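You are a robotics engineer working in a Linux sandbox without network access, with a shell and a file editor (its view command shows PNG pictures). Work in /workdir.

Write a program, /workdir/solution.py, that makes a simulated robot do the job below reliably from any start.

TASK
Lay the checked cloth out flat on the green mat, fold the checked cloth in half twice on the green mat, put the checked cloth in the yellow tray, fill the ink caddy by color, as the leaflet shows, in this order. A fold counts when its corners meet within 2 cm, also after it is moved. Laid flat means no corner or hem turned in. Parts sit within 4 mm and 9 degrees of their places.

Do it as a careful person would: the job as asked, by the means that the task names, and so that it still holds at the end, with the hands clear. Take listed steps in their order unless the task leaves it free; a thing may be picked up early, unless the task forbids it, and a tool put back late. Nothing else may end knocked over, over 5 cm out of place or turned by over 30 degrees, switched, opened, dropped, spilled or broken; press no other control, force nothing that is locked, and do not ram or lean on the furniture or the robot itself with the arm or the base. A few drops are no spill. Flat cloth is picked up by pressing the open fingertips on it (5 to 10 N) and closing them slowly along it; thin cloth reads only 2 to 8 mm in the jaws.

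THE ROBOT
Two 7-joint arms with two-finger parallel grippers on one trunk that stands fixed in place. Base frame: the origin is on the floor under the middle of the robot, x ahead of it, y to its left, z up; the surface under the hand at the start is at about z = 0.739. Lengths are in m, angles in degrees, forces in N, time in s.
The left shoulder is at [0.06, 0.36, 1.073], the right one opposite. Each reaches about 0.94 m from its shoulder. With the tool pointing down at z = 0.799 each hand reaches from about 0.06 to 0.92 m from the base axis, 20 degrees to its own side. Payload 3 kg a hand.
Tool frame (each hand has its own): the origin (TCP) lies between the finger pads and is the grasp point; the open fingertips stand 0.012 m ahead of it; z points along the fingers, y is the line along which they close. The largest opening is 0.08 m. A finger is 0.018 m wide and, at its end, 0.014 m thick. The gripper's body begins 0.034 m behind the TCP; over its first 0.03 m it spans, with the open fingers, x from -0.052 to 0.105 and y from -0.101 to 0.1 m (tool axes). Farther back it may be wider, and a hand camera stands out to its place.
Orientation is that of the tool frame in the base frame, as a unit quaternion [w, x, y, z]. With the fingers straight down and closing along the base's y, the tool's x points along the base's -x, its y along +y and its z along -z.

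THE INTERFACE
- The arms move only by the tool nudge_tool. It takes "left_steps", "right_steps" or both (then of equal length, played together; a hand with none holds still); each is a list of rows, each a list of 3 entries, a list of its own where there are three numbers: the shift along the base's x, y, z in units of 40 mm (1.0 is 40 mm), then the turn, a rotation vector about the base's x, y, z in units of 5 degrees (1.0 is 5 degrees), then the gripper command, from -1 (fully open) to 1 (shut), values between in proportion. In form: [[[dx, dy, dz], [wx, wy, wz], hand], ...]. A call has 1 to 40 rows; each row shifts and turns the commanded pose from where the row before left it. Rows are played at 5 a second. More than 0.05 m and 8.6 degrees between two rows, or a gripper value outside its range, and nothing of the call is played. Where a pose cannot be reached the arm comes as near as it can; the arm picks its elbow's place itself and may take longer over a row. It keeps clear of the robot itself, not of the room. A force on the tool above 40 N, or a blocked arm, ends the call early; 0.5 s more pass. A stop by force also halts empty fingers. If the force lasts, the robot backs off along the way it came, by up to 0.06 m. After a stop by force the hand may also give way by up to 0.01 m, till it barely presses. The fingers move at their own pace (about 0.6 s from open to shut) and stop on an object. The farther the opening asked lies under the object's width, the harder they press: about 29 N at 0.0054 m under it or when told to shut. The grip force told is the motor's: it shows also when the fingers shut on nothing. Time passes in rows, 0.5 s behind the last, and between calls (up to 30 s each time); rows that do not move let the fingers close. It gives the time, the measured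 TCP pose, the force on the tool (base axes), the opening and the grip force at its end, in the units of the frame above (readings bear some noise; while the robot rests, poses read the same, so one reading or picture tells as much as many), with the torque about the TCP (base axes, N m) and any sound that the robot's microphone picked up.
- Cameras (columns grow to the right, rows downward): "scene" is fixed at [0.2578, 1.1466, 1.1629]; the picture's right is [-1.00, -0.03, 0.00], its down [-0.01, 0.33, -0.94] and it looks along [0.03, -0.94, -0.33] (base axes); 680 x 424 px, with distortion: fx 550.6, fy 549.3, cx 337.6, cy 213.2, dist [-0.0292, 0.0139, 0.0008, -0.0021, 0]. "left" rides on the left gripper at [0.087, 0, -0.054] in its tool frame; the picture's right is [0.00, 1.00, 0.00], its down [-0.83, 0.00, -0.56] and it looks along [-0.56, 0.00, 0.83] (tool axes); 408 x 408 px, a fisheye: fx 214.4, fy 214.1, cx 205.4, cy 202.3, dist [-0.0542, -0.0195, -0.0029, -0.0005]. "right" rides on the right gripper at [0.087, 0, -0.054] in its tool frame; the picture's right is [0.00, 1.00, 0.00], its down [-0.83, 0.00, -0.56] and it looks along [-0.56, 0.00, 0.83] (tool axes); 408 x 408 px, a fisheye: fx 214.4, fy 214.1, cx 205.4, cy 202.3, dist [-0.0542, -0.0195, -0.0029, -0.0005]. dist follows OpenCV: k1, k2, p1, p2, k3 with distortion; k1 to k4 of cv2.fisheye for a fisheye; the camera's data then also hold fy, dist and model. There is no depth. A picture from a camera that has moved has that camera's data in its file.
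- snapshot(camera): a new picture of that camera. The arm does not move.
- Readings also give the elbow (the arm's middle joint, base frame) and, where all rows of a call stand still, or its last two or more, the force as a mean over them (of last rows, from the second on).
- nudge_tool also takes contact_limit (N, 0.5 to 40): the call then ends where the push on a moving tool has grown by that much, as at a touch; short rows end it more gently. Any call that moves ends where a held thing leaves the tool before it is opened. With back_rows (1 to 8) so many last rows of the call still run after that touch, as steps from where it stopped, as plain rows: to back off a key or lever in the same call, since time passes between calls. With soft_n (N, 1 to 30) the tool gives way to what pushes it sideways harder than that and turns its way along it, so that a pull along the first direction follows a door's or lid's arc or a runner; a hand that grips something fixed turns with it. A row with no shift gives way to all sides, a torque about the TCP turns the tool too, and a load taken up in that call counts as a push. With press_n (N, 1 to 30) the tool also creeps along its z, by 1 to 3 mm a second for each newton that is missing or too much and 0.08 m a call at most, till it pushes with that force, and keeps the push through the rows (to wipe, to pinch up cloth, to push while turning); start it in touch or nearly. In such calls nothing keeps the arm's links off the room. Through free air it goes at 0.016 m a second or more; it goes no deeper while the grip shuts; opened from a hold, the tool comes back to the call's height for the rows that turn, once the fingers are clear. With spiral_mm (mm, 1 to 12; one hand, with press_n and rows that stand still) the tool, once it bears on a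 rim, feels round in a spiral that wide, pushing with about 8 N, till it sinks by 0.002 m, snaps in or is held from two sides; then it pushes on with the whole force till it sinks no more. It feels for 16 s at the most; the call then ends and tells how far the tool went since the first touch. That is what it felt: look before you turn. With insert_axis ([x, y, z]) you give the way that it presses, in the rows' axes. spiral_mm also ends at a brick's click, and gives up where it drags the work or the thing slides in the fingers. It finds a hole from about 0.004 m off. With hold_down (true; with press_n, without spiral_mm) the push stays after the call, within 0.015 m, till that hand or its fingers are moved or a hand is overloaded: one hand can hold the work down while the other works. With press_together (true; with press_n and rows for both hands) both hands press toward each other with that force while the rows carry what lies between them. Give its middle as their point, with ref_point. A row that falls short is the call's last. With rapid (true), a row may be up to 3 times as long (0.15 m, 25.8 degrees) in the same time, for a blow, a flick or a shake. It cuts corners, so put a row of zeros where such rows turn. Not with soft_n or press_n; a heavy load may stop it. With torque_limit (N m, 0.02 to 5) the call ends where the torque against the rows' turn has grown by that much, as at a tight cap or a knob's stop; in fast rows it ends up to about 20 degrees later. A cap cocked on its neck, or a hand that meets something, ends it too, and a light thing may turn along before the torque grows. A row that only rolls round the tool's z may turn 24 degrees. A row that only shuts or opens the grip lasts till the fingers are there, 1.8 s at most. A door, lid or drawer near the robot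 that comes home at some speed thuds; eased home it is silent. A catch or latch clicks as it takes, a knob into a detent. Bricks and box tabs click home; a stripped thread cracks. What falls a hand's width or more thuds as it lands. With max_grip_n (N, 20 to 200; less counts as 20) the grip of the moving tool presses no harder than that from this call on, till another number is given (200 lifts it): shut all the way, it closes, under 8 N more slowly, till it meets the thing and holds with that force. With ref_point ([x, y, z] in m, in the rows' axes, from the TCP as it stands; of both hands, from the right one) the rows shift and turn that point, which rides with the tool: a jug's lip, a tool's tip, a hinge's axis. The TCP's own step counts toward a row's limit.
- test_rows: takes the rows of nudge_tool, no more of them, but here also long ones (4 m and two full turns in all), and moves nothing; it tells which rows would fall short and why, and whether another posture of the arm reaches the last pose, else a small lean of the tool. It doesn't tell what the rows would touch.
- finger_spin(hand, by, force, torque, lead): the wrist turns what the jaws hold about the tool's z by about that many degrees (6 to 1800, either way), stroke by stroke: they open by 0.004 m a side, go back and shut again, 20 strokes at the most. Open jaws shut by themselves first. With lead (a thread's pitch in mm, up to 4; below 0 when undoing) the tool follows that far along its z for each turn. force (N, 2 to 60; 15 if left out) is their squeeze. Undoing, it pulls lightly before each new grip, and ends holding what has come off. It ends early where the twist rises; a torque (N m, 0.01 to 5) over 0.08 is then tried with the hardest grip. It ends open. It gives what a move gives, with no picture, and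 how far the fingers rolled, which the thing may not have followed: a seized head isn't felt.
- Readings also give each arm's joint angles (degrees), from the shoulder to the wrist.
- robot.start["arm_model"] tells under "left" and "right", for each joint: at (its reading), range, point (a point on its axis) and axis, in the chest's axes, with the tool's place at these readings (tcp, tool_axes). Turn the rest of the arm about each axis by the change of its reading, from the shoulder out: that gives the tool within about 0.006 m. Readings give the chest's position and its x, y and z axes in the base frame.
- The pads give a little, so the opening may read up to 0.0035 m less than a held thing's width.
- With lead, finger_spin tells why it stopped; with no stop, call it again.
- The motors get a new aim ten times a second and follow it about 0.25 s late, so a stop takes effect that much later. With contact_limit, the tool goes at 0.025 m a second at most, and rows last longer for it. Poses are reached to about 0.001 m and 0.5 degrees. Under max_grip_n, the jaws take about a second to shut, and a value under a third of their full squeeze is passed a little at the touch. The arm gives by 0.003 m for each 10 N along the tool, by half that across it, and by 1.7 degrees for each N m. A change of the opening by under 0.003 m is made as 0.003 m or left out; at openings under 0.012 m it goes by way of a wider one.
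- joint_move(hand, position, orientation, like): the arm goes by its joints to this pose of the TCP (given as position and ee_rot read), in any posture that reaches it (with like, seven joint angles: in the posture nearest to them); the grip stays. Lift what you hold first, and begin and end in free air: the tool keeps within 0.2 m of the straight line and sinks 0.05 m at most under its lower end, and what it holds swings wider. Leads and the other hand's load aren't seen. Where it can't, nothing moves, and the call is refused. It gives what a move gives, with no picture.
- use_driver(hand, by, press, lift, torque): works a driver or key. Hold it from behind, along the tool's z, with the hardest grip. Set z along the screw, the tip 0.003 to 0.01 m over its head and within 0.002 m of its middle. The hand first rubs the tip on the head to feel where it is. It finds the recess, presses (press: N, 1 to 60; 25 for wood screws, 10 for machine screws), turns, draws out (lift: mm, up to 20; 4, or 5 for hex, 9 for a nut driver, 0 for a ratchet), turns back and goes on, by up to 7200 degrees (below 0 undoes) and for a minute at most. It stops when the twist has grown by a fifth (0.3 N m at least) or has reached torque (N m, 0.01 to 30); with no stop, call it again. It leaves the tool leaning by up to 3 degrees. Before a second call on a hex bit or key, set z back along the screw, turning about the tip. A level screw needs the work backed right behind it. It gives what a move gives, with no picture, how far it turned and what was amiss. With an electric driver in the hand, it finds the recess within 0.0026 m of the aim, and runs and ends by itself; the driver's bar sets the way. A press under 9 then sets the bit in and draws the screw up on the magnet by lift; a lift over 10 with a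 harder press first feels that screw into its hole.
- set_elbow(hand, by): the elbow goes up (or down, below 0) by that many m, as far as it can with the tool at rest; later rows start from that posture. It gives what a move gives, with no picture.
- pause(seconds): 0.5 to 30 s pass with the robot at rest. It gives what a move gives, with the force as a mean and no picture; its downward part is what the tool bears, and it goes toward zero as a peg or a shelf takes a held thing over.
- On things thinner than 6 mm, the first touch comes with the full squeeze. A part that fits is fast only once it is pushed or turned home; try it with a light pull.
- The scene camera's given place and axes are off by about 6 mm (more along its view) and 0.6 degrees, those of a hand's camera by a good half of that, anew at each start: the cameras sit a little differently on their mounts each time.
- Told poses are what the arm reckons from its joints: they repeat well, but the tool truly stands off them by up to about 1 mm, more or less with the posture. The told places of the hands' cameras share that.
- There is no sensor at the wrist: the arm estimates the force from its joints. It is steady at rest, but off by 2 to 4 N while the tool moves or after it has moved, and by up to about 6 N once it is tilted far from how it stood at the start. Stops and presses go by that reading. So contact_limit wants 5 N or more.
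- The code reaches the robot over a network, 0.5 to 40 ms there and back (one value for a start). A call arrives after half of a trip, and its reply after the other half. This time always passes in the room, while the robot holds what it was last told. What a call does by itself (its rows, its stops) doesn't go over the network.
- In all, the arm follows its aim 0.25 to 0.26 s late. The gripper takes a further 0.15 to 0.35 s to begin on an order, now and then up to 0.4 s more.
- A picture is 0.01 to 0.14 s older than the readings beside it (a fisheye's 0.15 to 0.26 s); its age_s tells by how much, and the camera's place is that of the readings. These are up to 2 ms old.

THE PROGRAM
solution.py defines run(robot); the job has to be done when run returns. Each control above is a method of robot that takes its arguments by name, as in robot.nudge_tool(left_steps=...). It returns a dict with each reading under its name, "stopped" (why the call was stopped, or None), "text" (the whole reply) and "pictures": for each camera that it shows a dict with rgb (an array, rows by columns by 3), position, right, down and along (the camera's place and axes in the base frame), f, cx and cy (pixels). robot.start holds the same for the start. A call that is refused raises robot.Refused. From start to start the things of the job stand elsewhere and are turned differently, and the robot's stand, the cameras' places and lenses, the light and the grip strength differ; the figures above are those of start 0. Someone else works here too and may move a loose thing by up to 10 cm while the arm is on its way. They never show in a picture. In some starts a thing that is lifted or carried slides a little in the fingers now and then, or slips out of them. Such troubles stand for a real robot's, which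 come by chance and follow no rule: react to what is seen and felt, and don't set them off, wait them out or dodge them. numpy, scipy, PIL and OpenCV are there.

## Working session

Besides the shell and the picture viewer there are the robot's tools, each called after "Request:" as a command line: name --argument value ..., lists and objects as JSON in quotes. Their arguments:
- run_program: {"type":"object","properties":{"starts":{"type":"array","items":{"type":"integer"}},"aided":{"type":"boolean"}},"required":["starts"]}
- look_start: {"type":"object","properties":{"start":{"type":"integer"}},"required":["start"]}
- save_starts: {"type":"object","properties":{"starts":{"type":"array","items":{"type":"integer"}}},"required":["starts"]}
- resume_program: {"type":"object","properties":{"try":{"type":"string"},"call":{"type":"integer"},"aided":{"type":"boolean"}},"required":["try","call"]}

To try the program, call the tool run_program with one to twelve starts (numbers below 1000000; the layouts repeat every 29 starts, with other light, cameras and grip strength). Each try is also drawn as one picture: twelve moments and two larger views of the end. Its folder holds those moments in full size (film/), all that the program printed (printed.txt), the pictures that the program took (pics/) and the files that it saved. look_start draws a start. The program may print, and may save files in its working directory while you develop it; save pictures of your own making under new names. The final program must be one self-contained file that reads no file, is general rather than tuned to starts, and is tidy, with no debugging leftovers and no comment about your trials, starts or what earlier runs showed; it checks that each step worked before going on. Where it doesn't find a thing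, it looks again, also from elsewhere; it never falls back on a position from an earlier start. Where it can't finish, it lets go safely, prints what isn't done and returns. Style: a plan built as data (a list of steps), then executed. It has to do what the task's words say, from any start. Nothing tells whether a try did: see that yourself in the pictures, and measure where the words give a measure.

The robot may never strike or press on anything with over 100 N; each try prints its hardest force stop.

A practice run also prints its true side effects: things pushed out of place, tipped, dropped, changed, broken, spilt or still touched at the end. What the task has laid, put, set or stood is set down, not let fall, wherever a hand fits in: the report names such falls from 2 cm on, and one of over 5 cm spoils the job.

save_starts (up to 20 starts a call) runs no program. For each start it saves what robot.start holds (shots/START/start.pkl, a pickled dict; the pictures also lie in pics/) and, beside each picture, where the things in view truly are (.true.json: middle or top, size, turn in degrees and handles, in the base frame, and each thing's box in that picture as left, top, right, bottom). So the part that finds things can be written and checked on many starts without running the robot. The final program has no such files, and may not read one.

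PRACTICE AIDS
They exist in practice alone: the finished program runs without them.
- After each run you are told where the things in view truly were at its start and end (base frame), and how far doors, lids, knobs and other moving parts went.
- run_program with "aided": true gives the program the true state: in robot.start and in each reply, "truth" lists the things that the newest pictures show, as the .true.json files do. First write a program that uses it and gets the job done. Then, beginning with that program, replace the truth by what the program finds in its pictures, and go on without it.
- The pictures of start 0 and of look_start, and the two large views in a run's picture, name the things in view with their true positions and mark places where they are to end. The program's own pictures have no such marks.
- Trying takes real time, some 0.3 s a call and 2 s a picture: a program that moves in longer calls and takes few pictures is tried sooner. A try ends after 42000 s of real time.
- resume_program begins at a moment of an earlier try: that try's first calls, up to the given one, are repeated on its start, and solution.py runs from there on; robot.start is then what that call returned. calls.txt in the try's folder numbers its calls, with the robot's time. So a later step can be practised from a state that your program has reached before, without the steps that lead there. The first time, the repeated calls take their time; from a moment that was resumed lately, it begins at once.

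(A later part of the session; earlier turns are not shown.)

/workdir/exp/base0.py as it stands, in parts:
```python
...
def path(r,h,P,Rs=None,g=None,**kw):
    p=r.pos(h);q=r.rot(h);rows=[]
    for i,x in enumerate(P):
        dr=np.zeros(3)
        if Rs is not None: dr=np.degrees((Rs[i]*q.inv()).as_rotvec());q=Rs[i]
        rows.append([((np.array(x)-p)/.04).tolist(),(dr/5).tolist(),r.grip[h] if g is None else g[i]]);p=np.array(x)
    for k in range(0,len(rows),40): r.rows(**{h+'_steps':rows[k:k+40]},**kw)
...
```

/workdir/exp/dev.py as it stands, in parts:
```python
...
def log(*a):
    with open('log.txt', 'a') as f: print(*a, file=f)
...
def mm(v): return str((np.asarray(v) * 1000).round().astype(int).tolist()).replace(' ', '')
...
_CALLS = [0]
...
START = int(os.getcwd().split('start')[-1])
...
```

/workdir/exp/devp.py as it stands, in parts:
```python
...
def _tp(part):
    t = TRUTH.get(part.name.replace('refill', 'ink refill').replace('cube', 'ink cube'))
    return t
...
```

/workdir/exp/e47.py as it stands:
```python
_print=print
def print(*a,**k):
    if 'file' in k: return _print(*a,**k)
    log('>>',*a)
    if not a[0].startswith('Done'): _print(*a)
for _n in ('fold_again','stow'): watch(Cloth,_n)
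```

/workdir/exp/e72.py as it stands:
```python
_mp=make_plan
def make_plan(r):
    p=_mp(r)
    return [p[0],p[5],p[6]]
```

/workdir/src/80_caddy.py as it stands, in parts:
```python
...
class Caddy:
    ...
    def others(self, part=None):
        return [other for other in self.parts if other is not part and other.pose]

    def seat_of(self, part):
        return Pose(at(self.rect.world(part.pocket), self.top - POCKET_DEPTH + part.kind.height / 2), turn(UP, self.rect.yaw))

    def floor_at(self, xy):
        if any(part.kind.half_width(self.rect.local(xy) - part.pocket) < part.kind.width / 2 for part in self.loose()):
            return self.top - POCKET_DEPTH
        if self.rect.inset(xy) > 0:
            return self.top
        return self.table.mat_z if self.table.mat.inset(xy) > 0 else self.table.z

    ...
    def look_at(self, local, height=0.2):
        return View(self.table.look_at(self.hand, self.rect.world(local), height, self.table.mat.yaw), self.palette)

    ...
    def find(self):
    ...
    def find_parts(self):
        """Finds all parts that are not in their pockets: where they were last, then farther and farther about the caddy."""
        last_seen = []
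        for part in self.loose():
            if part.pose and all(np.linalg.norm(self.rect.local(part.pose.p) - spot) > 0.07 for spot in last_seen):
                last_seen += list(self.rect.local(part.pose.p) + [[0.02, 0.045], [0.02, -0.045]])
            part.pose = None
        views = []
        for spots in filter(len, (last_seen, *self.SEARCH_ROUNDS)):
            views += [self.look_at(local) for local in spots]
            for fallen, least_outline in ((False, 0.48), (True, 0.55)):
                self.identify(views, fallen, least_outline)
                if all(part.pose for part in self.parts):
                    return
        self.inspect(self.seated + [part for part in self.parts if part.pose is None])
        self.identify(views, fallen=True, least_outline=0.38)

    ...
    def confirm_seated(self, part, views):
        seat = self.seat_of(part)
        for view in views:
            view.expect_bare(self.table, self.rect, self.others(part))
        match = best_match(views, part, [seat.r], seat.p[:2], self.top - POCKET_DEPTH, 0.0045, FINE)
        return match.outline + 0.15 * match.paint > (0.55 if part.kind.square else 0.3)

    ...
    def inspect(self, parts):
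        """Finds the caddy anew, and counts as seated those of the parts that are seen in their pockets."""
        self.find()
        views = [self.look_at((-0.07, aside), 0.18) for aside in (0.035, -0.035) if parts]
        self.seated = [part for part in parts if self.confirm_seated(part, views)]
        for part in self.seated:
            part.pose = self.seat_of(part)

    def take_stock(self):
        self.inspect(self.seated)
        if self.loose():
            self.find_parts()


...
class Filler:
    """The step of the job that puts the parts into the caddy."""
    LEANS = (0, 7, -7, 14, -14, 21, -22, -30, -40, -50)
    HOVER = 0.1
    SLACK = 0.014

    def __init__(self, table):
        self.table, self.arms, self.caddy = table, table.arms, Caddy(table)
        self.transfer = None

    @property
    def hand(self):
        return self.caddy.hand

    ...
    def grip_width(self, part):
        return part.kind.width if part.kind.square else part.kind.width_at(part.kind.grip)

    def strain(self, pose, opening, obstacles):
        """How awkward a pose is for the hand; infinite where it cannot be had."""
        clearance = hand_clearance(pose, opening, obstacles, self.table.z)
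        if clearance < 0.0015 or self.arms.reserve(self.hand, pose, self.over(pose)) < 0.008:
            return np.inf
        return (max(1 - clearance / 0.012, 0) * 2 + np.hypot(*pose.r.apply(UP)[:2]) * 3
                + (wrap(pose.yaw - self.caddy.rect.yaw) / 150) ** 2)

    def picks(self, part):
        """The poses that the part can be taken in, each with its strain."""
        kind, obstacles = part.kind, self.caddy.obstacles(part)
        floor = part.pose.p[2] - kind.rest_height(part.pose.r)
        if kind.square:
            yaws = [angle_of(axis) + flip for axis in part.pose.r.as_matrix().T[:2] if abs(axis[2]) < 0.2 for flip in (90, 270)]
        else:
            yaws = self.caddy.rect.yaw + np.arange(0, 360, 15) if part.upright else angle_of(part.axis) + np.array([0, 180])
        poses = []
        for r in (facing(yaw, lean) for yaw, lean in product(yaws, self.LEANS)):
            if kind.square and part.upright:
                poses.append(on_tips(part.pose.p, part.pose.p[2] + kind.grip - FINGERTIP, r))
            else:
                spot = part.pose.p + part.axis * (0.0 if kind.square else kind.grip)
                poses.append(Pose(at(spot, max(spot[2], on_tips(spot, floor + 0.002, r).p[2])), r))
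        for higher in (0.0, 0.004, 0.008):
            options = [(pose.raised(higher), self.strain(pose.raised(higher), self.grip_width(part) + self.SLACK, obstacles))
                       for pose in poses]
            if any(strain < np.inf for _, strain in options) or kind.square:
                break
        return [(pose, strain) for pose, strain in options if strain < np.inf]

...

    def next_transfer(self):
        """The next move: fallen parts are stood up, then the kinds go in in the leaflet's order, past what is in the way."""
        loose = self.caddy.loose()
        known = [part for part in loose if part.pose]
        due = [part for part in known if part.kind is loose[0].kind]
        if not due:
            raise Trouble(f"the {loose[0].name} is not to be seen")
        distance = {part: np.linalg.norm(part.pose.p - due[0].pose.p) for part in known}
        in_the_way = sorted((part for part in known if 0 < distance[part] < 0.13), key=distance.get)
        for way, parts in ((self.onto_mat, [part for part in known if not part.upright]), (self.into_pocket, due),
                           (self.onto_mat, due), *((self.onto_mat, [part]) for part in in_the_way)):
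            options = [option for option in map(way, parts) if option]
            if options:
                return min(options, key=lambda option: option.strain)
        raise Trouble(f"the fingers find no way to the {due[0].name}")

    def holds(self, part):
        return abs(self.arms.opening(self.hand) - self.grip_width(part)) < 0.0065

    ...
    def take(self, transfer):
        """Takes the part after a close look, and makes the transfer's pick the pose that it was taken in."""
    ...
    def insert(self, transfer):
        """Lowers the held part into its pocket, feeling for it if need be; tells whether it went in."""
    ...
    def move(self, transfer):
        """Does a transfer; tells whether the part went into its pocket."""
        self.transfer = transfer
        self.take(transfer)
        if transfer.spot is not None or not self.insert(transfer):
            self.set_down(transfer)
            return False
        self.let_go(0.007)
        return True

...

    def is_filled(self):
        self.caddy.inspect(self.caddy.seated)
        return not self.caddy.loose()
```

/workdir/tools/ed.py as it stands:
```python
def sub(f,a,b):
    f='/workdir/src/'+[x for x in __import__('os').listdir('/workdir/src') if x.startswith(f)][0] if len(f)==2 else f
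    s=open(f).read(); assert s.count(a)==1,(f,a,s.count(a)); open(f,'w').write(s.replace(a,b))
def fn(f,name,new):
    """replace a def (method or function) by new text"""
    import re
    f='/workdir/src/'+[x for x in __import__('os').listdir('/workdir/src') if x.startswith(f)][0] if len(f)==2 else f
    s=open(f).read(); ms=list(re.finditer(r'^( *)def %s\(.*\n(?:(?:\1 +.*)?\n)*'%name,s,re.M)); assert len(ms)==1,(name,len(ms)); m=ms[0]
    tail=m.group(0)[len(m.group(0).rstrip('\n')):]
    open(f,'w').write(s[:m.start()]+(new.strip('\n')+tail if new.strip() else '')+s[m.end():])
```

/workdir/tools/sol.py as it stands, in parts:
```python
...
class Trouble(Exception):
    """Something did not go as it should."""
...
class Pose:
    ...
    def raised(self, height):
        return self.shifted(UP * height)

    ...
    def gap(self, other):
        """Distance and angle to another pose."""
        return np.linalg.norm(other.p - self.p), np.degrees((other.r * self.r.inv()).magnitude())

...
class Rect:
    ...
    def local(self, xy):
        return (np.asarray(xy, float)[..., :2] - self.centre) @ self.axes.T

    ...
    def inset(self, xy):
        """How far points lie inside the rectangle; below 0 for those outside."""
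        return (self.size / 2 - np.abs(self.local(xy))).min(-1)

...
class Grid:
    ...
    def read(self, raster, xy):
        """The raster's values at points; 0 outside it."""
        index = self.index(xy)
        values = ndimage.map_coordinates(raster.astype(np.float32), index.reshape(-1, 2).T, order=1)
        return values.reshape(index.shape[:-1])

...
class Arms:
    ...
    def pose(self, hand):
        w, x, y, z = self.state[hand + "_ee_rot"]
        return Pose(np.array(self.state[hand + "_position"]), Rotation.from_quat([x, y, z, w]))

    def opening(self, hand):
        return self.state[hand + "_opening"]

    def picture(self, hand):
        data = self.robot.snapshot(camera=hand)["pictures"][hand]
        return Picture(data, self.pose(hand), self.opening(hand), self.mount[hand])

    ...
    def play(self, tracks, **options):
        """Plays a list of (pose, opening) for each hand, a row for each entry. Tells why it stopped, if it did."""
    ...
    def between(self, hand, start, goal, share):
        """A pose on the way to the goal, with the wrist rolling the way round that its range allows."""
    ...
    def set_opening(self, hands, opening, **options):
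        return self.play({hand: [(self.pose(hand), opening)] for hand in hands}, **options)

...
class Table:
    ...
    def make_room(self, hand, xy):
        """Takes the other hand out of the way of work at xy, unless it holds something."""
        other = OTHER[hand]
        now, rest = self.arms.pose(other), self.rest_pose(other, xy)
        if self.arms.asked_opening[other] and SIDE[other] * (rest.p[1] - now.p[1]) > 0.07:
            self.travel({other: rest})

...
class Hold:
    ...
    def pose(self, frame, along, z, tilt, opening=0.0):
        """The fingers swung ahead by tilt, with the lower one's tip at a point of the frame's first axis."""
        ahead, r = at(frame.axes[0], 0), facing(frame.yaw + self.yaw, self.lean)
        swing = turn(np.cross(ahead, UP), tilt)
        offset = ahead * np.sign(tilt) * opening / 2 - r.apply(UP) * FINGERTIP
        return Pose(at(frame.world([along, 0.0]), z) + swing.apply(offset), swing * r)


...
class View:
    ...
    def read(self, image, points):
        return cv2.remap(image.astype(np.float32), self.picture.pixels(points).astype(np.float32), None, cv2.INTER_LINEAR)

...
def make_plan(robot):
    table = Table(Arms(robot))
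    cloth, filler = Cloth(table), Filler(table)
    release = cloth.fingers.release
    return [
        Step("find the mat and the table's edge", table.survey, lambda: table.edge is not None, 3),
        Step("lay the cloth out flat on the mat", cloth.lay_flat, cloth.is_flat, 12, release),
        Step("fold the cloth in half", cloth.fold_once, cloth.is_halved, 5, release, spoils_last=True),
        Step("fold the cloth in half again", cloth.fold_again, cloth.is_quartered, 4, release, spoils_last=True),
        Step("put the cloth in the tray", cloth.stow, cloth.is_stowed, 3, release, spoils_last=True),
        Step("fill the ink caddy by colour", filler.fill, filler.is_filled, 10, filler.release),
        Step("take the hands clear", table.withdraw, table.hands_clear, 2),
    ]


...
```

View /workdir/v/a.png

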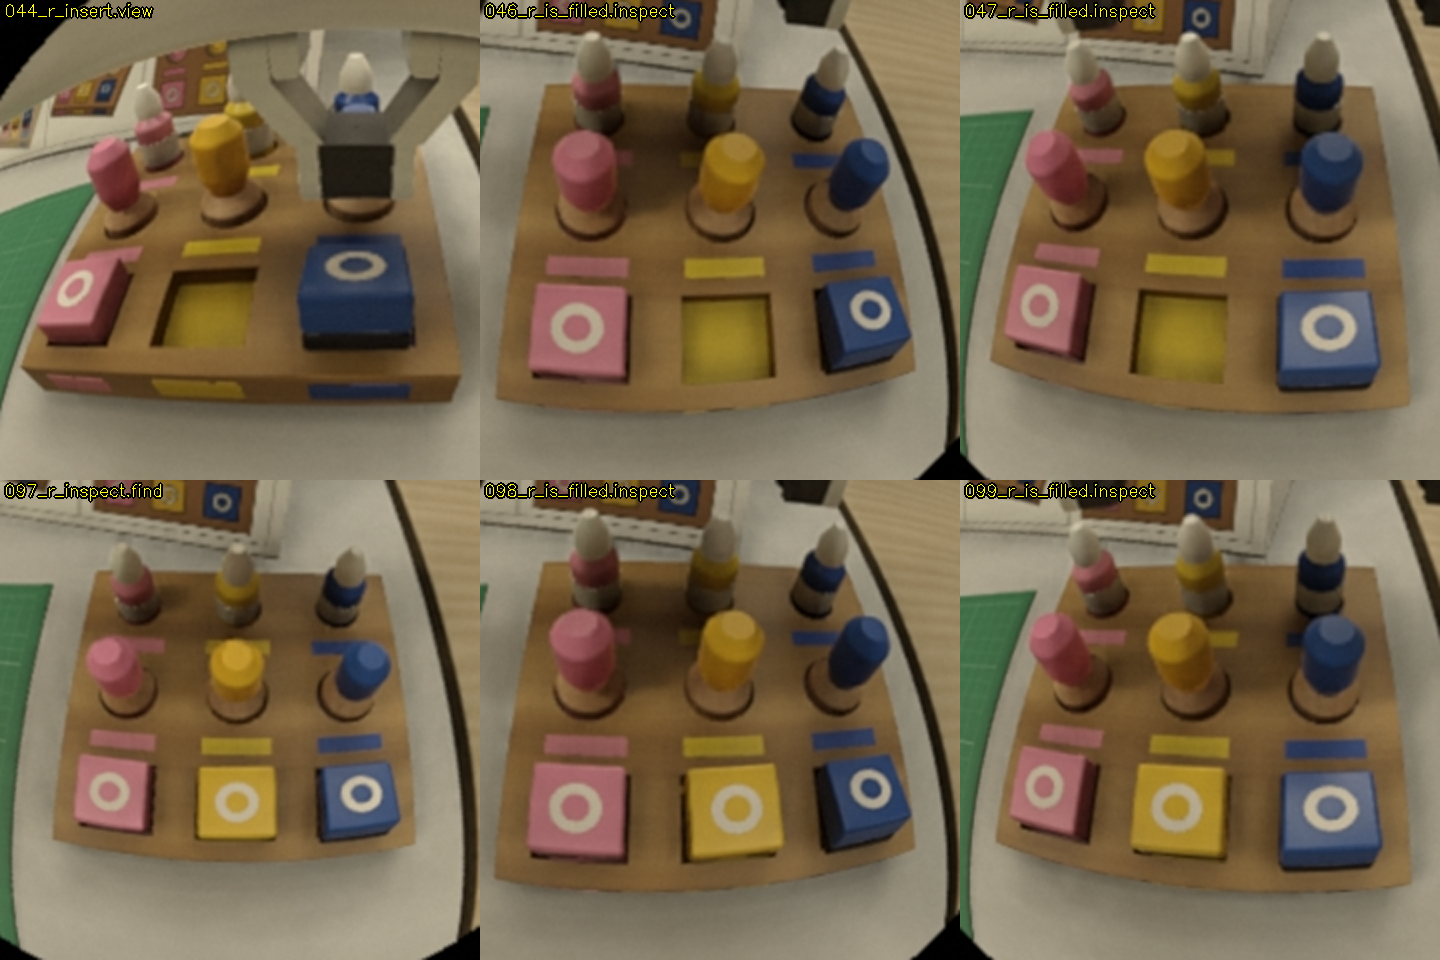

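```bash
cd /workdir && for k in cube dauber refill; do for c in pink yellow blue; do echo -n "$c $k: "; cat runs/11[79]_*/log.txt runs/121_*/log.txt | grep "seated $c $k True" | awk '{print $6}' | sort -n | awk '{a[NR]=$1} END{for(i=1;i<=12;i++)printf "%s ",a[i]; print "... med",a[int(NR/2)],"n",NR}'; done; done; grep "seated.*False" runs/11[79]_*/log.txt runs/121_*/log.txt | cut -c1-120; grep -h "first touch" runs/11[79]_*/log.txt runs/121_*/log.txt | sed 's/.*touch: //' | cut -c1-30 | tr -d ' |' | sed 's/st.*//' | tr '\n' ' '
```

```text
pink cube: 0.55 0.56 0.57 0.58 0.59 0.59 0.59 0.60 0.60 0.60 0.61 0.62 ... med 0.73 n 98
yellow cube: 0.61 0.61 0.63 0.63 0.64 0.64 0.64 0.64 0.65 0.65 0.65 0.66 ... med 0.80 n 71
blue cube: 0.55 0.57 0.58 0.59 0.61 0.62 0.63 0.63 0.66 0.68 0.69 0.69 ... med 0.80 n 97
pink dauber: 0.38 0.46 0.47 0.47 0.47 0.48 0.49 0.49 0.49 0.49 0.49 0.49 ... med 0.53 n 115
yellow dauber: 0.52 0.54 0.55 0.55 0.56 0.56 0.56 0.57 0.57 0.57 0.57 0.57 ... med 0.62 n 110
blue dauber: 0.53 0.54 0.55 0.56 0.56 0.57 0.57 0.57 0.57 0.58 0.58 0.58 ... med 0.61 n 111
pink refill: 0.34 0.35 0.36 0.37 0.37 0.38 0.38 0.38 0.38 0.38 0.39 0.39 ... med 0.47 n 147
yellow refill: 0.38 0.39 0.39 0.40 0.41 0.42 0.43 0.44 0.44 0.45 0.45 0.46 ... med 0.54 n 130
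blue refill: 0.49 0.51 0.53 0.54 0.55 0.55 0.56 0.56 0.56 0.56 0.56 0.56 ... med 0.63 n 135
runs/119_start203/log.txt:    seated yellow cube False [0,1] 0.52 cad 0.47
runs/119_start204/log.txt:    seated yellow cube False [2,1] 0.52 cad 0.30
runs/119_start208/log.txt:    seated yellow refill False [-2,4] 0.35 cad 0.61
runs/119_start208/log.txt:    seated blue refill False [-2,1] 0.24 cad 0.59
runs/119_start213/log.txt:    seated pink refill False [-3,0] 0.10 cad 0.49
runs/119_start215/log.txt:    seated yellow cube False [0,1] 0.55 cad 0.55
runs/121_start218/log.txt:    seated yellow refill False [-2,0] 0.13 cad 0.48
runs/121_start219/log.txt:    seated pink refill False [-4,-1] 0.12 cad 0.44
runs/121_start221/log.txt:    seated pink refill False [-3,-1] 0.10 cad 0.50
runs/121_start223/log.txt:    seated pink refill False [3,1] 0.10 cad 0.40
runs/121_start225/log.txt:    seated pink refill False [-4,-1] 0.13 cad 0.47
runs/121_start228/log.txt:    seated pink refill False [-3,1] 0.03 cad 0.49
[-0.0039,0.0066,-0.0021] [-0.0007,0.0039,-0.0059] [-0.0049,0.0019,-0.0087]s [0.0,0.0001,-0.007] [0.0002,-0.0026,-0.0088]s [-0.0021,-0.0003,-0.0088] [-0.0036,0.0092,0.0] [0.0002,-0.0003,-0.009] [-0.0025,-0.0008,-0.0089] [-0.0014,0.0003,-0.0091]s [-0.0025,-0.0022,-0.009]s [-0.001,-0.0014,0.0] [-0.0009,-0.0005,-0.009]s [-0.003,-0.0032,-0.0088]s [0.0013,-0.0007,-0.0089]s [-0.008,0.0099,-0.0003] [-0.0023,0.0014,-0.0089]s [0.0003,0.0012,-0.0087] [-0.0015,0.0012,-0.0089]s [0.0005,0.0012,-0.0089] [0.0022,-0.0044,0.0] [0.0015,-0.0047,-0.0006] [0.0064,0.0029,-0.0001] [-0.0022,-0.0001,-0.0089] [0.0026,-0.0039,-0.0001] [-0.0018,-0.0005,-0.0089] [0.0023,-0.0004,-0.0088]s [0.0,0.0002,-0.0088] [0.0054,0.0043,-0.0001] [0.0007,-0.0006,-0.0081]s [0.0007,0.0019,-0.0089] [-0.0018,-0.003,-0.0089]s [-0.0004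,-0.0066,-0.0002] [-0.0026,0.0006,-0.0094]s [-0.005,0.0068,-0.0027] [-0.0002,0.001,-0.0089] [-0.0056,-0.0011,-0.003] [0.0011,0.0009,-0.0084] [0.0024,-0.0029,-0.0013] [0.0004,-0.0022,-0.0087]s [0.001,0.0003,-0.0083] [-0.0022,0.0011,-0.0089]s [-0.0022,-0.0046,-0.0083] [-0.0053,0.0049,-0.0023] [0.0011,-0.0027,-0.0067]s [0.0002,0.0003,-0.0088] [0.0014,-0.0048,-0.0005] [-0.0005,0.0047,-0.0001] [-0.0026,-0.0032,-0.0089] [0.005,0.0024,-0.0005] [-0.0037,-0.0016,-0.0091] [-0.0029,-0.0028,-0.009]s [-0.0035,0.0012,-0.0091]s [-0.0031,-0.0019,-0.0089] [0.0036,-0.002,0.0] [-0.0028,0.0016,-0.0089]s [0.0029,-0.0011,-0.0085]s [0.0008,-0.0012,-0.009] [0.0008,-0.0054,-0.001] [0.0002,0.0001,-0.0091] [-0.0017,0.0001,-0.0088]s [0.0004,0.0017,-0.009] [-0.0027,-0.0032,-0.009]s [0.0003,0.0003,-0.0089] [-0.0007,-0.0027,-0.0089] [-0.0024,0.0003,-0.0088]s 
```

```bash
cd /workdir && python3 - <<'E'
import sys; sys.path.insert(0,'tools')
from ed import *
sub('80','''        self.inspect(self.seated + [part for part in self.parts if part.pose is None])
''','''        self.seen_in_pockets([part for part in self.parts if part.pose is None])
''')
fn('80','inspect','''    def seen_in_pockets(self, parts):
        """Finds the caddy anew, and gives those of the parts that are seen in their pockets."""
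        self.find()
        views = [self.look_at((-0.07, aside), 0.18) for aside in (0.035, -0.035) if parts]
        seen = [part for part in parts if self.confirm_seated(part, views)]
        for part in seen:
            part.pose = self.seat_of(part)
        return seen
''')
fn('80','take_stock','''    def is_filled(self):
        self.seated = self.seen_in_pockets(self.seated)
        return not self.loose()

    def take_stock(self):
        if not self.is_filled():
            self.find_parts()
''')
s=open('src/80_caddy.py').read()
i=s.rindex('\n    def is_filled(self):')
open('src/80_caddy.py','w').write(s[:i])
sub('90','filler.is_filled','filler.caddy.is_filled')
sub('80','''    def floor_at(self, xy):''','''    def bears(self, part):
        """Whether the part may rest on the caddy, and so may sit askew."""
        return self.rect.inset(part.pose.p) > -0.008

    def floor_at(self, xy):''')
sub('80','''    SLACK = 0.014
''','')
sub('80','''    def strain(self, pose, opening, obstacles):''','''    def open_width(self, part):
        return self.grip_width(part) + (0.008 if self.caddy.bears(part) else 0.014)

    def strain(self, pose, opening, obstacles):''')
s=open('src/80_caddy.py').read().replace('self.grip_width(part) + self.SLACK','self.open_width(part)');open('src/80_caddy.py','w').write(s)
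fn('80','next_transfer','''    def next_transfer(self):
        """The next move: fallen parts are stood up, then the kinds go in in the leaflet's order, past what is in the way."""
        caddy, loose = self.caddy, self.caddy.loose()
        due = [part for part in loose if part.pose and part.kind is loose[0].kind]
        if not due:
            raise Trouble(f"the {loose[0].name} is not to be seen")
        on_caddy = [part for part in loose if part.pose and caddy.bears(part)]
        fallen = on_caddy + [part for part in loose if part.pose and not part.upright]
        wanted = (on_caddy or due)[0]
        distance = {part: np.linalg.norm(part.pose.p - wanted.pose.p) for part in caddy.others(wanted) if on_caddy or part in loose}
        in_the_way = sorted((part for part in distance if distance[part] < 0.13), key=distance.get)
        ways = [(self.onto_mat, fallen)] + ([] if on_caddy else [(self.into_pocket, due), (self.onto_mat, due)])
        for way, parts in ways + [(self.onto_mat, [part]) for part in in_the_way]:
            options = [option for option in map(way, parts) if option]
            if options:
                return min(options, key=lambda option: option.strain)
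        raise Trouble(f"the fingers find no way to the {wanted.name}")
''')
sub('80','''        self.transfer = transfer
        self.take(transfer)
''','''        self.transfer = transfer
        self.caddy.seated = [part for part in self.caddy.seated if part is not transfer.part]
        self.take(transfer)
''')
E
cat > exp/e73.py <<'E'
_rng=np.random.default_rng(START+1000*DROPSEED)
_carry=Filler.carry;_ND=[0]
def _cr(self,transfer,goal):
    t,a,h=self.table,self.arms,self.hand
    if self.caddy.rect.inset(goal.p)>0 and self.holds(transfer.part) and _rng.random()<0.5 and _ND[0]<6:
        _ND[0]+=1
        tv=t.travel
        def fake(goals,clearance,speed):
            s=a.pose(h);g=goal.raised(max(0,t.z+clearance-goal.p[2]));f=min(_rng.uniform(0.45,1.15),1);n=max(int(s.gap(g)[0]/0.03),int(s.gap(g)[1]/5),5)+1
            w=a.opening(h)+0.02
            a.play({h:[(a.between(h,s,g,min(k/n,1)),w if k>=f*n-1 else 0) for k in range(1,n+4)]})
            a.set_opening([h],0.0);tv(goals,clearance=clearance,speed=speed);a.robot.pause(seconds=2);a.picture(h)
            T=_tp(transfer.part);log('DROP c%d #%d'%(_CALLS[0],_N[0]),transfer.part.name,'%.2f'%f,mm(np.r_[self.caddy.rect.local(np.array(T['centre'])),T['centre'][2]-t.z]),T['tilt'])
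        mr=t.make_room;t.make_room(h,goal.p);t.travel=fake
        try: return _carry(self,transfer,goal)
        finally: del t.travel
    _carry(self,transfer,goal)
Filler.carry=_cr
_mp2=make_plan;_fill=Filler.fill;_LT=[]
def make_plan(r):
    p=_mp2(r);p[1].attempts=18;f=p[1].act
    def act():
        try: f()
        except Trouble as e:
            _LT.append(str(e)+str(_ND[0]))
            if _LT.count(_LT[-1])>=3: p[1].attempts=0
            raise
    p[1].act=act
    return p
def print(*a,**k):
    if 'file' in k: return _print(*a,**k)
    log('>>',*a)
    if a[0].startswith(('Not','CRASH')): _print(*a)
E
echo "DROPSEED=0" > exp/p.py
tail -25 src/80_caddy.py; tools/build.sh exp/dev.py exp/devc.py exp/devp.py exp/e47.py exp/e72.py exp/p.py exp/e73.py
```

```text
        return True

    def release(self):
        """Sets down on the mat the part that the fingers still hold, if any, and opens them."""
        if self.hand is None or self.arms.asked_opening[self.hand]:
            return
        lifted = self.arms.pose(self.hand).gap(self.transfer.pick)[0] > 0.005
        if lifted and self.arms.opening(self.hand) > 0.002:
            self.set_down(self.transfer)
        else:
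            self.let_go(0.02)

    def fill(self):
        caddy = self.caddy
        self.release()
        if caddy.rect is None:
            caddy.find()
            caddy.fit_camera()
        caddy.take_stock()
        for _ in range(2 * len(caddy.parts)):
            if not caddy.loose():
                return
            transfer = self.next_transfer()
            if not (self.move(transfer) and caddy.note_seated(transfer.part)):
                caddy.take_stock()
```

Request:
run_program --starts '[224,229,230,231,232,233,234,235]' --aided true

```text
start 224: the program ran to its end; ended at 1384 s after 964 calls; force stops 0; side effects: none; picture: runs/122_start224/film.png
truly, at the start (base frame, m): checked cloth middle [0.543, 0.29, 0.733], its own corners [[0.421, 0.447, 0.688], [0.453, 0.148, 0.663], [0.688, 0.141, 0.741], [0.682, 0.444, 0.739]], 86% lying open; green mat top [0.689, -0.038, 0.74], turned -84.0 degrees; yellow tray top [0.803, 0.347, 0.742], turned -79.0 degrees; pink ink cube middle [0.617, -0.372, 0.749], turned 69.0 degrees; pink dauber middle [0.617, -0.454, 0.764], turned -104.0 degrees; pink ink refill middle [0.689, -0.276, 0.768], turned 115.0 degrees; yellow ink cube middle [0.558, -0.44, 0.749], turned 121.0 degrees; yellow dauber middle [0.616, -0.315, 0.764], turned -88.0 degrees; yellow ink refill middle [0.688, -0.375, 0.768], turned -133.0 degrees; blue ink cube middle [0.547, -0.345, 0.749], turned 36.0 degrees; blue dauber middle [0.618, -0.265, 0.764], turned 33.0 degrees; blue ink refill middle [0.699, -0.437, 0.768], turned -38.0 degrees; yellow tray middle [0.803, 0.347, 0.752], turned -79.0 degrees; oak ink caddy middle [0.817, -0.351, 0.749], turned -84.0 degrees
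truly, at the end (base frame, m): checked cloth middle [0.543, 0.29, 0.733], its own corners [[0.421, 0.447, 0.688], [0.453, 0.148, 0.663], [0.688, 0.141, 0.741], [0.682, 0.444, 0.739]], 86% lying open; green mat top [0.689, -0.038, 0.74], turned -84.0 degrees; yellow tray top [0.803, 0.347, 0.742], turned -79.0 degrees; pink ink cube middle [0.758, -0.308, 0.762], turned 96.0 degrees; pink dauber middle [0.812, -0.301, 0.777], turned -103.0 degrees; pink ink refill middle [0.863, -0.294, 0.781], turned -153.0 degrees; yellow ink cube middle [0.765, -0.361, 0.762], turned 97.0 degrees; yellow dauber middle [0.819, -0.355, 0.777], turned -19.0 degrees; yellow ink refill middle [0.869, -0.348, 0.781], turned 114.0 degrees; blue ink cube middle [0.772, -0.414, 0.762], turned 7.0 degrees; blue dauber middle [0.826, -0.408, 0.777], turned -11.0 degrees; blue ink refill middle [0.876, -0.401, 0.781], turned -68.0 degrees; folded blue baby t-shirt middle [0.625, 0.554, 0.767]; folded blue baby t-shirt middle [0.62, 0.547, 0.748]

start 229: the program ran to its end; ended at 2052 s after 980 calls; force stops 0; side effects: none; picture: runs/122_start229/film.png
truly, at the start (base frame, m): checked cloth middle [0.393, 0.458, 0.737], its own corners [[0.274, 0.605, 0.68], [0.306, 0.305, 0.676], [0.548, 0.322, 0.747], [0.519, 0.623, 0.745]], 85% lying open; green mat top [0.545, 0.117, 0.746], turned -84.0 degrees; yellow tray top [0.726, 0.465, 0.748], turned -116.0 degrees; pink ink cube middle [0.457, -0.342, 0.754], turned -34.0 degrees; pink dauber middle [0.512, -0.288, 0.77], turned -55.0 degrees; pink ink refill middle [0.548, -0.207, 0.774], turned -167.0 degrees; yellow ink cube middle [0.426, -0.268, 0.754], turned -28.0 degrees; yellow dauber middle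 [0.499, -0.142, 0.77], turned -63.0 degrees; yellow ink refill middle [0.551, -0.151, 0.774], turned 86.0 degrees; blue ink cube middle [0.422, -0.158, 0.754], turned 155.0 degrees; blue dauber middle [0.508, -0.227, 0.77], turned -87.0 degrees; blue ink refill middle [0.566, -0.264, 0.774], turned 89.0 degrees; oak ink caddy middle [0.677, -0.196, 0.755], turned -84.0 degrees; ink caddy leaflet middle [0.917, 0.018, 0.876], turned -92.0 degrees; yellow tray middle [0.726, 0.465, 0.758], turned -116.0 degrees
truly, at the end (base frame, m): checked cloth middle [0.393, 0.458, 0.737], its own corners [[0.274, 0.605, 0.68], [0.306, 0.305, 0.676], [0.548, 0.322, 0.747], [0.519, 0.623, 0.745]], 85% lying open; green mat top [0.545, 0.117, 0.746], turned -84.0 degrees; yellow tray top [0.726, 0.465, 0.748], turned -116.0 degrees; pink ink cube middle [0.457, -0.342, 0.754], turned -34.0 degrees; pink dauber middle [0.512, -0.288, 0.77], turned -55.0 degrees; pink ink refill middle [0.725, -0.136, 0.787], turned -167.0 degrees; yellow ink cube middle [0.426, -0.268, 0.754], turned -28.0 degrees; yellow dauber middle [0.45, 0.167, 0.772], turned -60.0 degrees; yellow ink refill middle [0.796, 0.069, 0.754], turned -137.0 degrees; blue ink cube middle [0.422, -0.158, 0.754], turned 155.0 degrees; blue dauber middle [0.468, 0.008, 0.772], turned -111.0 degrees; blue ink refill middle [0.736, -0.244, 0.787], turned 134.0 degrees; folded blue baby t-shirt middle [0.477, 0.707, 0.772]; folded blue baby t-shirt middle [0.472, 0.701, 0.753]; oak ink caddy middle [0.677, -0.196, 0.755], turned -84.0 degrees; yellow tray middle [0.726, 0.465, 0.758], turned -116.0 degrees
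Not done: fill the ink caddy by colour

start 230: the program ran to its end; ended at 395 s after 263 calls; force stops 0; side effects: none; picture: runs/122_start230/film.png
truly, at the start (base frame, m): checked cloth middle [0.368, 0.375, 0.742], its own corners [[0.249, 0.534, 0.694], [0.27, 0.235, 0.673], [0.504, 0.224, 0.759], [0.505, 0.52, 0.773]], 84% lying open; green mat top [0.503, 0.004, 0.744], turned -86.0 degrees; yellow tray top [0.578, 0.362, 0.746], turned -82.0 degrees; pink ink cube middle [0.365, -0.332, 0.753], turned -92.0 degrees; pink dauber middle [0.48, -0.395, 0.768], turned 132.0 degrees; pink ink refill middle [0.43, -0.412, 0.772], turned -156.0 degrees; yellow ink cube middle [0.369, -0.382, 0.753], turned -85.0 degrees; yellow dauber middle [0.466, -0.258, 0.768], turned 137.0 degrees; yellow ink refill middle [0.507, -0.309, 0.772], turned 1.0 degrees; blue ink cube middle [0.377, -0.279, 0.753], turned 12.0 degrees; blue dauber middle [0.444, -0.32, 0.768], turned -63.0 degrees; blue ink refill middle [0.386, -0.23, 0.772], turned 88.0 degrees; yellow tray middle [0.578, 0.362, 0.756], turned -82.0 degrees; oak ink caddy middle [0.622, -0.314, 0.753], turned -86.0 degrees; ink caddy leaflet middle [0.85, -0.132, 0.875], turned -78.0 degrees
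truly, at the end (base frame, m): checked cloth middle [0.368, 0.375, 0.742], its own corners [[0.249, 0.534, 0.694], [0.27, 0.235, 0.673], [0.504, 0.224, 0.759], [0.505, 0.52, 0.773]], 84% lying open; green mat top [0.503, 0.004, 0.744], turned -86.0 degrees; yellow tray top [0.578, 0.362, 0.746], turned -82.0 degrees; pink ink cube middle [0.365, -0.332, 0.753], turned -92.0 degrees; pink dauber middle [0.48, -0.395, 0.768], turned 132.0 degrees; pink ink refill middle [0.635, -0.209, 0.753], turned 115.0 degrees; yellow ink cube middle [0.369, -0.382, 0.753], turned -85.0 degrees; yellow dauber middle [0.466, -0.258, 0.768], turned 137.0 degrees; yellow ink refill middle [0.675, -0.31, 0.785], turned 15.0 degrees; blue ink cube middle [0.377, -0.279, 0.753], turned 12.0 degrees; blue dauber middle [0.444, -0.32, 0.768], turned -63.0 degrees; blue ink refill middle [0.679, -0.364, 0.785], turned 28.0 degrees; folded blue baby t-shirt middle [0.46, 0.597, 0.771]; folded blue baby t-shirt middle [0.455, 0.59, 0.751]; yellow tray middle [0.578, 0.362, 0.756], turned -82.0 degrees; oak ink caddy middle [0.622, -0.314, 0.753], turned -86.0 degrees
Not done: fill the ink caddy by colour

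start 231: the program ran to its end; ended at 1129 s after 836 calls; force stops 0; side effects: none; picture: runs/122_start231/film.png
truly, at the start (base frame, m): checked cloth middle [0.561, 0.33, 0.733], its own corners [[0.45, 0.495, 0.686], [0.463, 0.194, 0.663], [0.694, 0.171, 0.742], [0.709, 0.473, 0.74]], 86% lying open; green mat top [0.681, -0.002, 0.741], turned -89.0 degrees; yellow tray top [0.885, 0.338, 0.743], turned -117.0 degrees; pink ink cube middle [0.545, -0.325, 0.75], turned 58.0 degrees; pink dauber middle [0.663, -0.229, 0.765], turned 109.0 degrees; pink ink refill middle [0.644, -0.383, 0.769], turned -14.0 degrees; yellow ink cube middle [0.53, -0.384, 0.75], turned -159.0 degrees; yellow dauber middle [0.637, -0.281, 0.765], turned -81.0 degrees; yellow ink refill middle [0.645, -0.325, 0.769], turned -84.0 degrees; blue ink cube middle [0.546, -0.264, 0.75], turned -85.0 degrees; blue dauber middle [0.602, -0.33, 0.765], turned -84.0 degrees; blue ink refill middle [0.671, -0.447, 0.769], turned 120.0 degrees; oak ink caddy middle [0.785, -0.325, 0.75], turned -89.0 degrees; folded blue baby t-shirt middle [0.664, 0.592, 0.768]; folded blue baby t-shirt middle [0.659, 0.586, 0.749]; yellow tray middle [0.885, 0.338, 0.753], turned -117.0 degrees
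truly, at the end (base frame, m): checked cloth middle [0.561, 0.33, 0.733], its own corners [[0.45, 0.495, 0.686], [0.463, 0.194, 0.663], [0.694, 0.171, 0.742], [0.709, 0.473, 0.74]], 86% lying open; green mat top [0.681, -0.002, 0.741], turned -89.0 degrees; yellow tray top [0.885, 0.338, 0.743], turned -117.0 degrees; pink ink cube middle [0.545, -0.325, 0.75], turned 58.0 degrees; pink dauber middle [0.788, -0.271, 0.778], turned 94.0 degrees; pink ink refill middle [0.837, -0.269, 0.782], turned -35.0 degrees; yellow ink cube middle [0.53, -0.384, 0.75], turned -159.0 degrees; yellow dauber middle [0.723, -0.38, 0.77], turned -111.0 degrees; yellow ink refill middle [0.838, -0.323, 0.782], turned 158.0 degrees; blue ink cube middle [0.546, -0.264, 0.75], turned -85.0 degrees; blue dauber middle [0.79, -0.379, 0.778], turned 12.0 degrees; blue ink refill middle [0.841, -0.378, 0.782], turned 14.0 degrees; folded blue baby t-shirt middle [0.664, 0.592, 0.768]; folded blue baby t-shirt middle [0.659, 0.586, 0.749]
Not done: fill the ink caddy by colour

start 232: the program ran to its end; ended at 1101 s after 781 calls; force stops 0; side effects: none; picture: runs/122_start232/film.png
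truly, at the start (base frame, m): checked cloth middle [0.328, 0.424, 0.734], its own corners [[0.221, 0.569, 0.667], [0.217, 0.268, 0.691], [0.48, 0.283, 0.742], [0.459, 0.585, 0.74]], 89% lying open; green mat top [0.433, 0.11, 0.741], turned -91.0 degrees; yellow tray top [0.581, 0.479, 0.743], turned -79.0 degrees; pink ink cube middle [0.265, -0.217, 0.75], turned -97.0 degrees; pink dauber middle [0.362, -0.264, 0.765], turned -29.0 degrees; pink ink refill middle [0.402, -0.15, 0.769], turned -87.0 degrees; yellow ink cube middle [0.3, -0.275, 0.75], turned 171.0 degrees; yellow dauber middle [0.316, -0.115, 0.765], turned -15.0 degrees; yellow ink refill middle [0.414, -0.245, 0.769], turned -78.0 degrees; blue ink cube middle [0.259, -0.155, 0.75], turned 32.0 degrees; blue dauber middle [0.318, -0.182, 0.765], turned -92.0 degrees; blue ink refill middle [0.356, -0.317, 0.769], turned -41.0 degrees; oak ink caddy middle [0.526, -0.216, 0.75], turned -91.0 degrees; yellow tray middle [0.581, 0.479, 0.753], turned -79.0 degrees; ink caddy leaflet middle [0.772, -0.036, 0.872], turned -104.0 degrees
truly, at the end (base frame, m): checked cloth middle [0.328, 0.424, 0.734], its own corners [[0.221, 0.569, 0.667], [0.217, 0.268, 0.691], [0.48, 0.283, 0.742], [0.459, 0.585, 0.74]], 89% lying open; green mat top [0.433, 0.11, 0.741], turned -91.0 degrees; yellow tray top [0.581, 0.479, 0.743], turned -79.0 degrees; pink ink cube middle [0.475, -0.162, 0.763], turned -1.0 degrees; pink dauber middle [0.529, -0.163, 0.778], turned -122.0 degrees; pink ink refill middle [0.578, -0.162, 0.782], turned -42.0 degrees; yellow ink cube middle [0.473, -0.216, 0.763], turned -1.0 degrees; yellow dauber middle [0.529, -0.217, 0.778], turned 133.0 degrees; yellow ink refill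 middle [0.578, -0.217, 0.782], turned -93.0 degrees; blue ink cube middle [0.472, -0.27, 0.763], turned -180.0 degrees; blue dauber middle [0.529, -0.272, 0.778], turned -137.0 degrees; blue ink refill middle [0.577, -0.271, 0.782], turned -155.0 degrees; folded blue baby t-shirt middle [0.438, 0.704, 0.768]; oak ink caddy middle [0.525, -0.216, 0.75], turned -90.0 degrees; folded blue baby t-shirt middle [0.432, 0.698, 0.749]; yellow tray middle [0.581, 0.479, 0.753], turned -79.0 degrees

start 233: the program ran to its end; ended at 915 s after 519 calls; force stops 0; side effects: none; picture: runs/122_start233/film.png
truly, at the start (base frame, m): checked cloth middle [0.368, 0.484, 0.728], its own corners [[0.254, 0.632, 0.669], [0.271, 0.331, 0.674], [0.52, 0.344, 0.736], [0.497, 0.646, 0.734]], 88% lying open; green mat top [0.493, 0.154, 0.735], turned -87.0 degrees; yellow tray top [0.635, 0.49, 0.737], turned -98.0 degrees; pink ink cube middle [0.346, -0.169, 0.744], turned 147.0 degrees; pink dauber middle [0.404, -0.158, 0.759], turned 121.0 degrees; pink ink refill middle [0.468, -0.12, 0.763], turned -83.0 degrees; yellow ink cube middle [0.329, -0.251, 0.744], turned -7.0 degrees; yellow dauber middle [0.39, -0.102, 0.759], turned -155.0 degrees; yellow ink refill middle [0.459, -0.167, 0.763], turned -171.0 degrees; blue ink cube middle [0.456, -0.218, 0.744], turned 49.0 degrees; blue dauber middle [0.397, -0.261, 0.759], turned -72.0 degrees; blue ink refill middle [0.464, -0.279, 0.763], turned -136.0 degrees; yellow tray middle [0.635, 0.49, 0.747], turned -98.0 degrees; oak ink caddy middle [0.605, -0.166, 0.744], turned -87.0 degrees
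truly, at the end (base frame, m): checked cloth middle [0.368, 0.484, 0.728], its own corners [[0.254, 0.632, 0.669], [0.271, 0.331, 0.674], [0.52, 0.344, 0.736], [0.497, 0.646, 0.734]], 88% lying open; green mat top [0.493, 0.154, 0.735], turned -87.0 degrees; yellow tray top [0.635, 0.49, 0.737], turned -98.0 degrees; pink ink cube middle [0.346, -0.169, 0.744], turned 147.0 degrees; pink dauber middle [0.404, -0.158, 0.759], turned 121.0 degrees; pink ink refill middle [0.468, -0.12, 0.763], turned -83.0 degrees; yellow ink cube middle [0.329, -0.251, 0.744], turned -7.0 degrees; yellow dauber middle [0.39, -0.102, 0.759], turned -155.0 degrees; yellow ink refill middle [0.459, -0.167, 0.763], turned -171.0 degrees; blue ink cube middle [0.456, -0.218, 0.744], turned 49.0 degrees; blue dauber middle [0.397, -0.261, 0.759], turned -72.0 degrees; blue ink refill middle [0.668, -0.233, 0.766], turned -160.0 degrees; folded blue baby t-shirt middle [0.461, 0.748, 0.762]; folded blue baby t-shirt middle [0.456, 0.741, 0.743]; oak ink caddy middle [0.605, -0.166, 0.744], turned -87.0 degrees; yellow tray middle [0.635, 0.49, 0.747], turned -98.0 degrees
Not done: fill the ink caddy by colour

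start 234: the program ran to its end; ended at 1013 s after 710 calls; force stops 0; side effects: none; picture: runs/122_start234/film.png
truly, at the start (base frame, m): checked cloth middle [0.51, 0.307, 0.736], its own corners [[0.386, 0.465, 0.695], [0.42, 0.168, 0.667], [0.654, 0.159, 0.744], [0.639, 0.458, 0.761]], 86% lying open; green mat top [0.653, 0.005, 0.743], turned -84.0 degrees; yellow tray top [0.749, 0.385, 0.745], turned -82.0 degrees; pink ink cube middle [0.603, -0.451, 0.751], turned 2.0 degrees; pink dauber middle [0.613, -0.398, 0.767], turned -86.0 degrees; pink ink refill middle [0.542, -0.25, 0.771], turned 33.0 degrees; yellow ink cube middle [0.527, -0.401, 0.751], turned -85.0 degrees; yellow dauber middle [0.556, -0.332, 0.767], turned 116.0 degrees; yellow ink refill middle [0.657, -0.344, 0.771], turned 4.0 degrees; blue ink cube middle [0.61, -0.257, 0.751], turned 98.0 degrees; blue dauber middle [0.659, -0.257, 0.767], turned -86.0 degrees; blue ink refill middle [0.683, -0.408, 0.771], turned -60.0 degrees; oak ink caddy middle [0.786, -0.307, 0.752], turned -84.0 degrees; yellow tray middle [0.749, 0.385, 0.755], turned -82.0 degrees
truly, at the end (base frame, m): checked cloth middle [0.51, 0.307, 0.736], its own corners [[0.386, 0.465, 0.695], [0.42, 0.168, 0.667], [0.654, 0.159, 0.744], [0.639, 0.458, 0.761]], 86% lying open; green mat top [0.653, 0.005, 0.743], turned -84.0 degrees; yellow tray top [0.749, 0.385, 0.745], turned -82.0 degrees; pink ink cube middle [0.727, -0.257, 0.764], turned 2.0 degrees; pink dauber middle [0.782, -0.255, 0.78], turned -73.0 degrees; pink ink refill middle [0.831, -0.253, 0.784], turned 88.0 degrees; yellow ink cube middle [0.728, -0.312, 0.764], turned -177.0 degrees; yellow dauber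 middle [0.784, -0.31, 0.78], turned 158.0 degrees; yellow ink refill middle [0.834, -0.306, 0.784], turned -137.0 degrees; blue ink cube middle [0.73, -0.365, 0.764], turned 92.0 degrees; blue dauber middle [0.787, -0.363, 0.78], turned -89.0 degrees; blue ink refill middle [0.837, -0.361, 0.784], turned 70.0 degrees; folded blue baby t-shirt middle [0.584, 0.595, 0.769]; folded blue baby t-shirt middle [0.579, 0.588, 0.75]

start 235: the program ran to its end; ended at 4531 s after 3151 calls; force stops 0; side effects: none; picture: runs/122_start235/film.png
truly, at the start (base frame, m): checked cloth middle [0.618, 0.273, 0.731], its own corners [[0.529, 0.449, 0.682], [0.5, 0.151, 0.663], [0.731, 0.099, 0.741], [0.784, 0.397, 0.738]], 86% lying open; green mat top [0.689, -0.094, 0.739], turned -97.0 degrees; yellow tray top [0.88, 0.222, 0.741], turned -109.0 degrees; pink ink cube middle [0.485, -0.4, 0.747], turned -158.0 degrees; pink dauber middle [0.611, -0.484, 0.763], turned 113.0 degrees; pink ink refill middle [0.617, -0.405, 0.767], turned 163.0 degrees; yellow ink cube middle [0.472, -0.463, 0.747], turned 125.0 degrees; yellow dauber middle [0.621, -0.361, 0.763], turned 176.0 degrees; yellow ink refill middle [0.545, -0.464, 0.767], turned 87.0 degrees; blue ink cube middle [0.533, -0.348, 0.747], turned -96.0 degrees; blue dauber middle [0.569, -0.409, 0.763], turned -173.0 degrees; blue ink refill middle [0.641, -0.309, 0.767], turned 3.0 degrees; oak ink caddy middle [0.749, -0.428, 0.748], turned -97.0 degrees
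truly, at the end (base frame, m): checked cloth middle [0.618, 0.273, 0.731], its own corners [[0.529, 0.449, 0.682], [0.5, 0.151, 0.663], [0.731, 0.099, 0.741], [0.784, 0.397, 0.738]], 86% lying open; green mat top [0.689, -0.094, 0.739], turned -97.0 degrees; pink ink cube middle [0.706, -0.367, 0.76], turned -98.0 degrees; pink dauber middle [0.76, -0.372, 0.776], turned 139.0 degrees; pink ink refill middle [0.81, -0.379, 0.78], turned -91.0 degrees; yellow ink cube middle [0.698, -0.42, 0.76], turned 82.0 degrees; yellow dauber middle [0.753, -0.427, 0.776], turned 61.0 degrees; yellow ink refill middle [0.803, -0.433, 0.78], turned 45.0 degrees; blue ink cube middle [0.691, -0.472, 0.76], turned -97.0 degrees; blue dauber middle [0.747, -0.48, 0.776], turned 136.0 degrees; blue ink refill middle [0.795, -0.487, 0.78], turned 123.0 degrees
```

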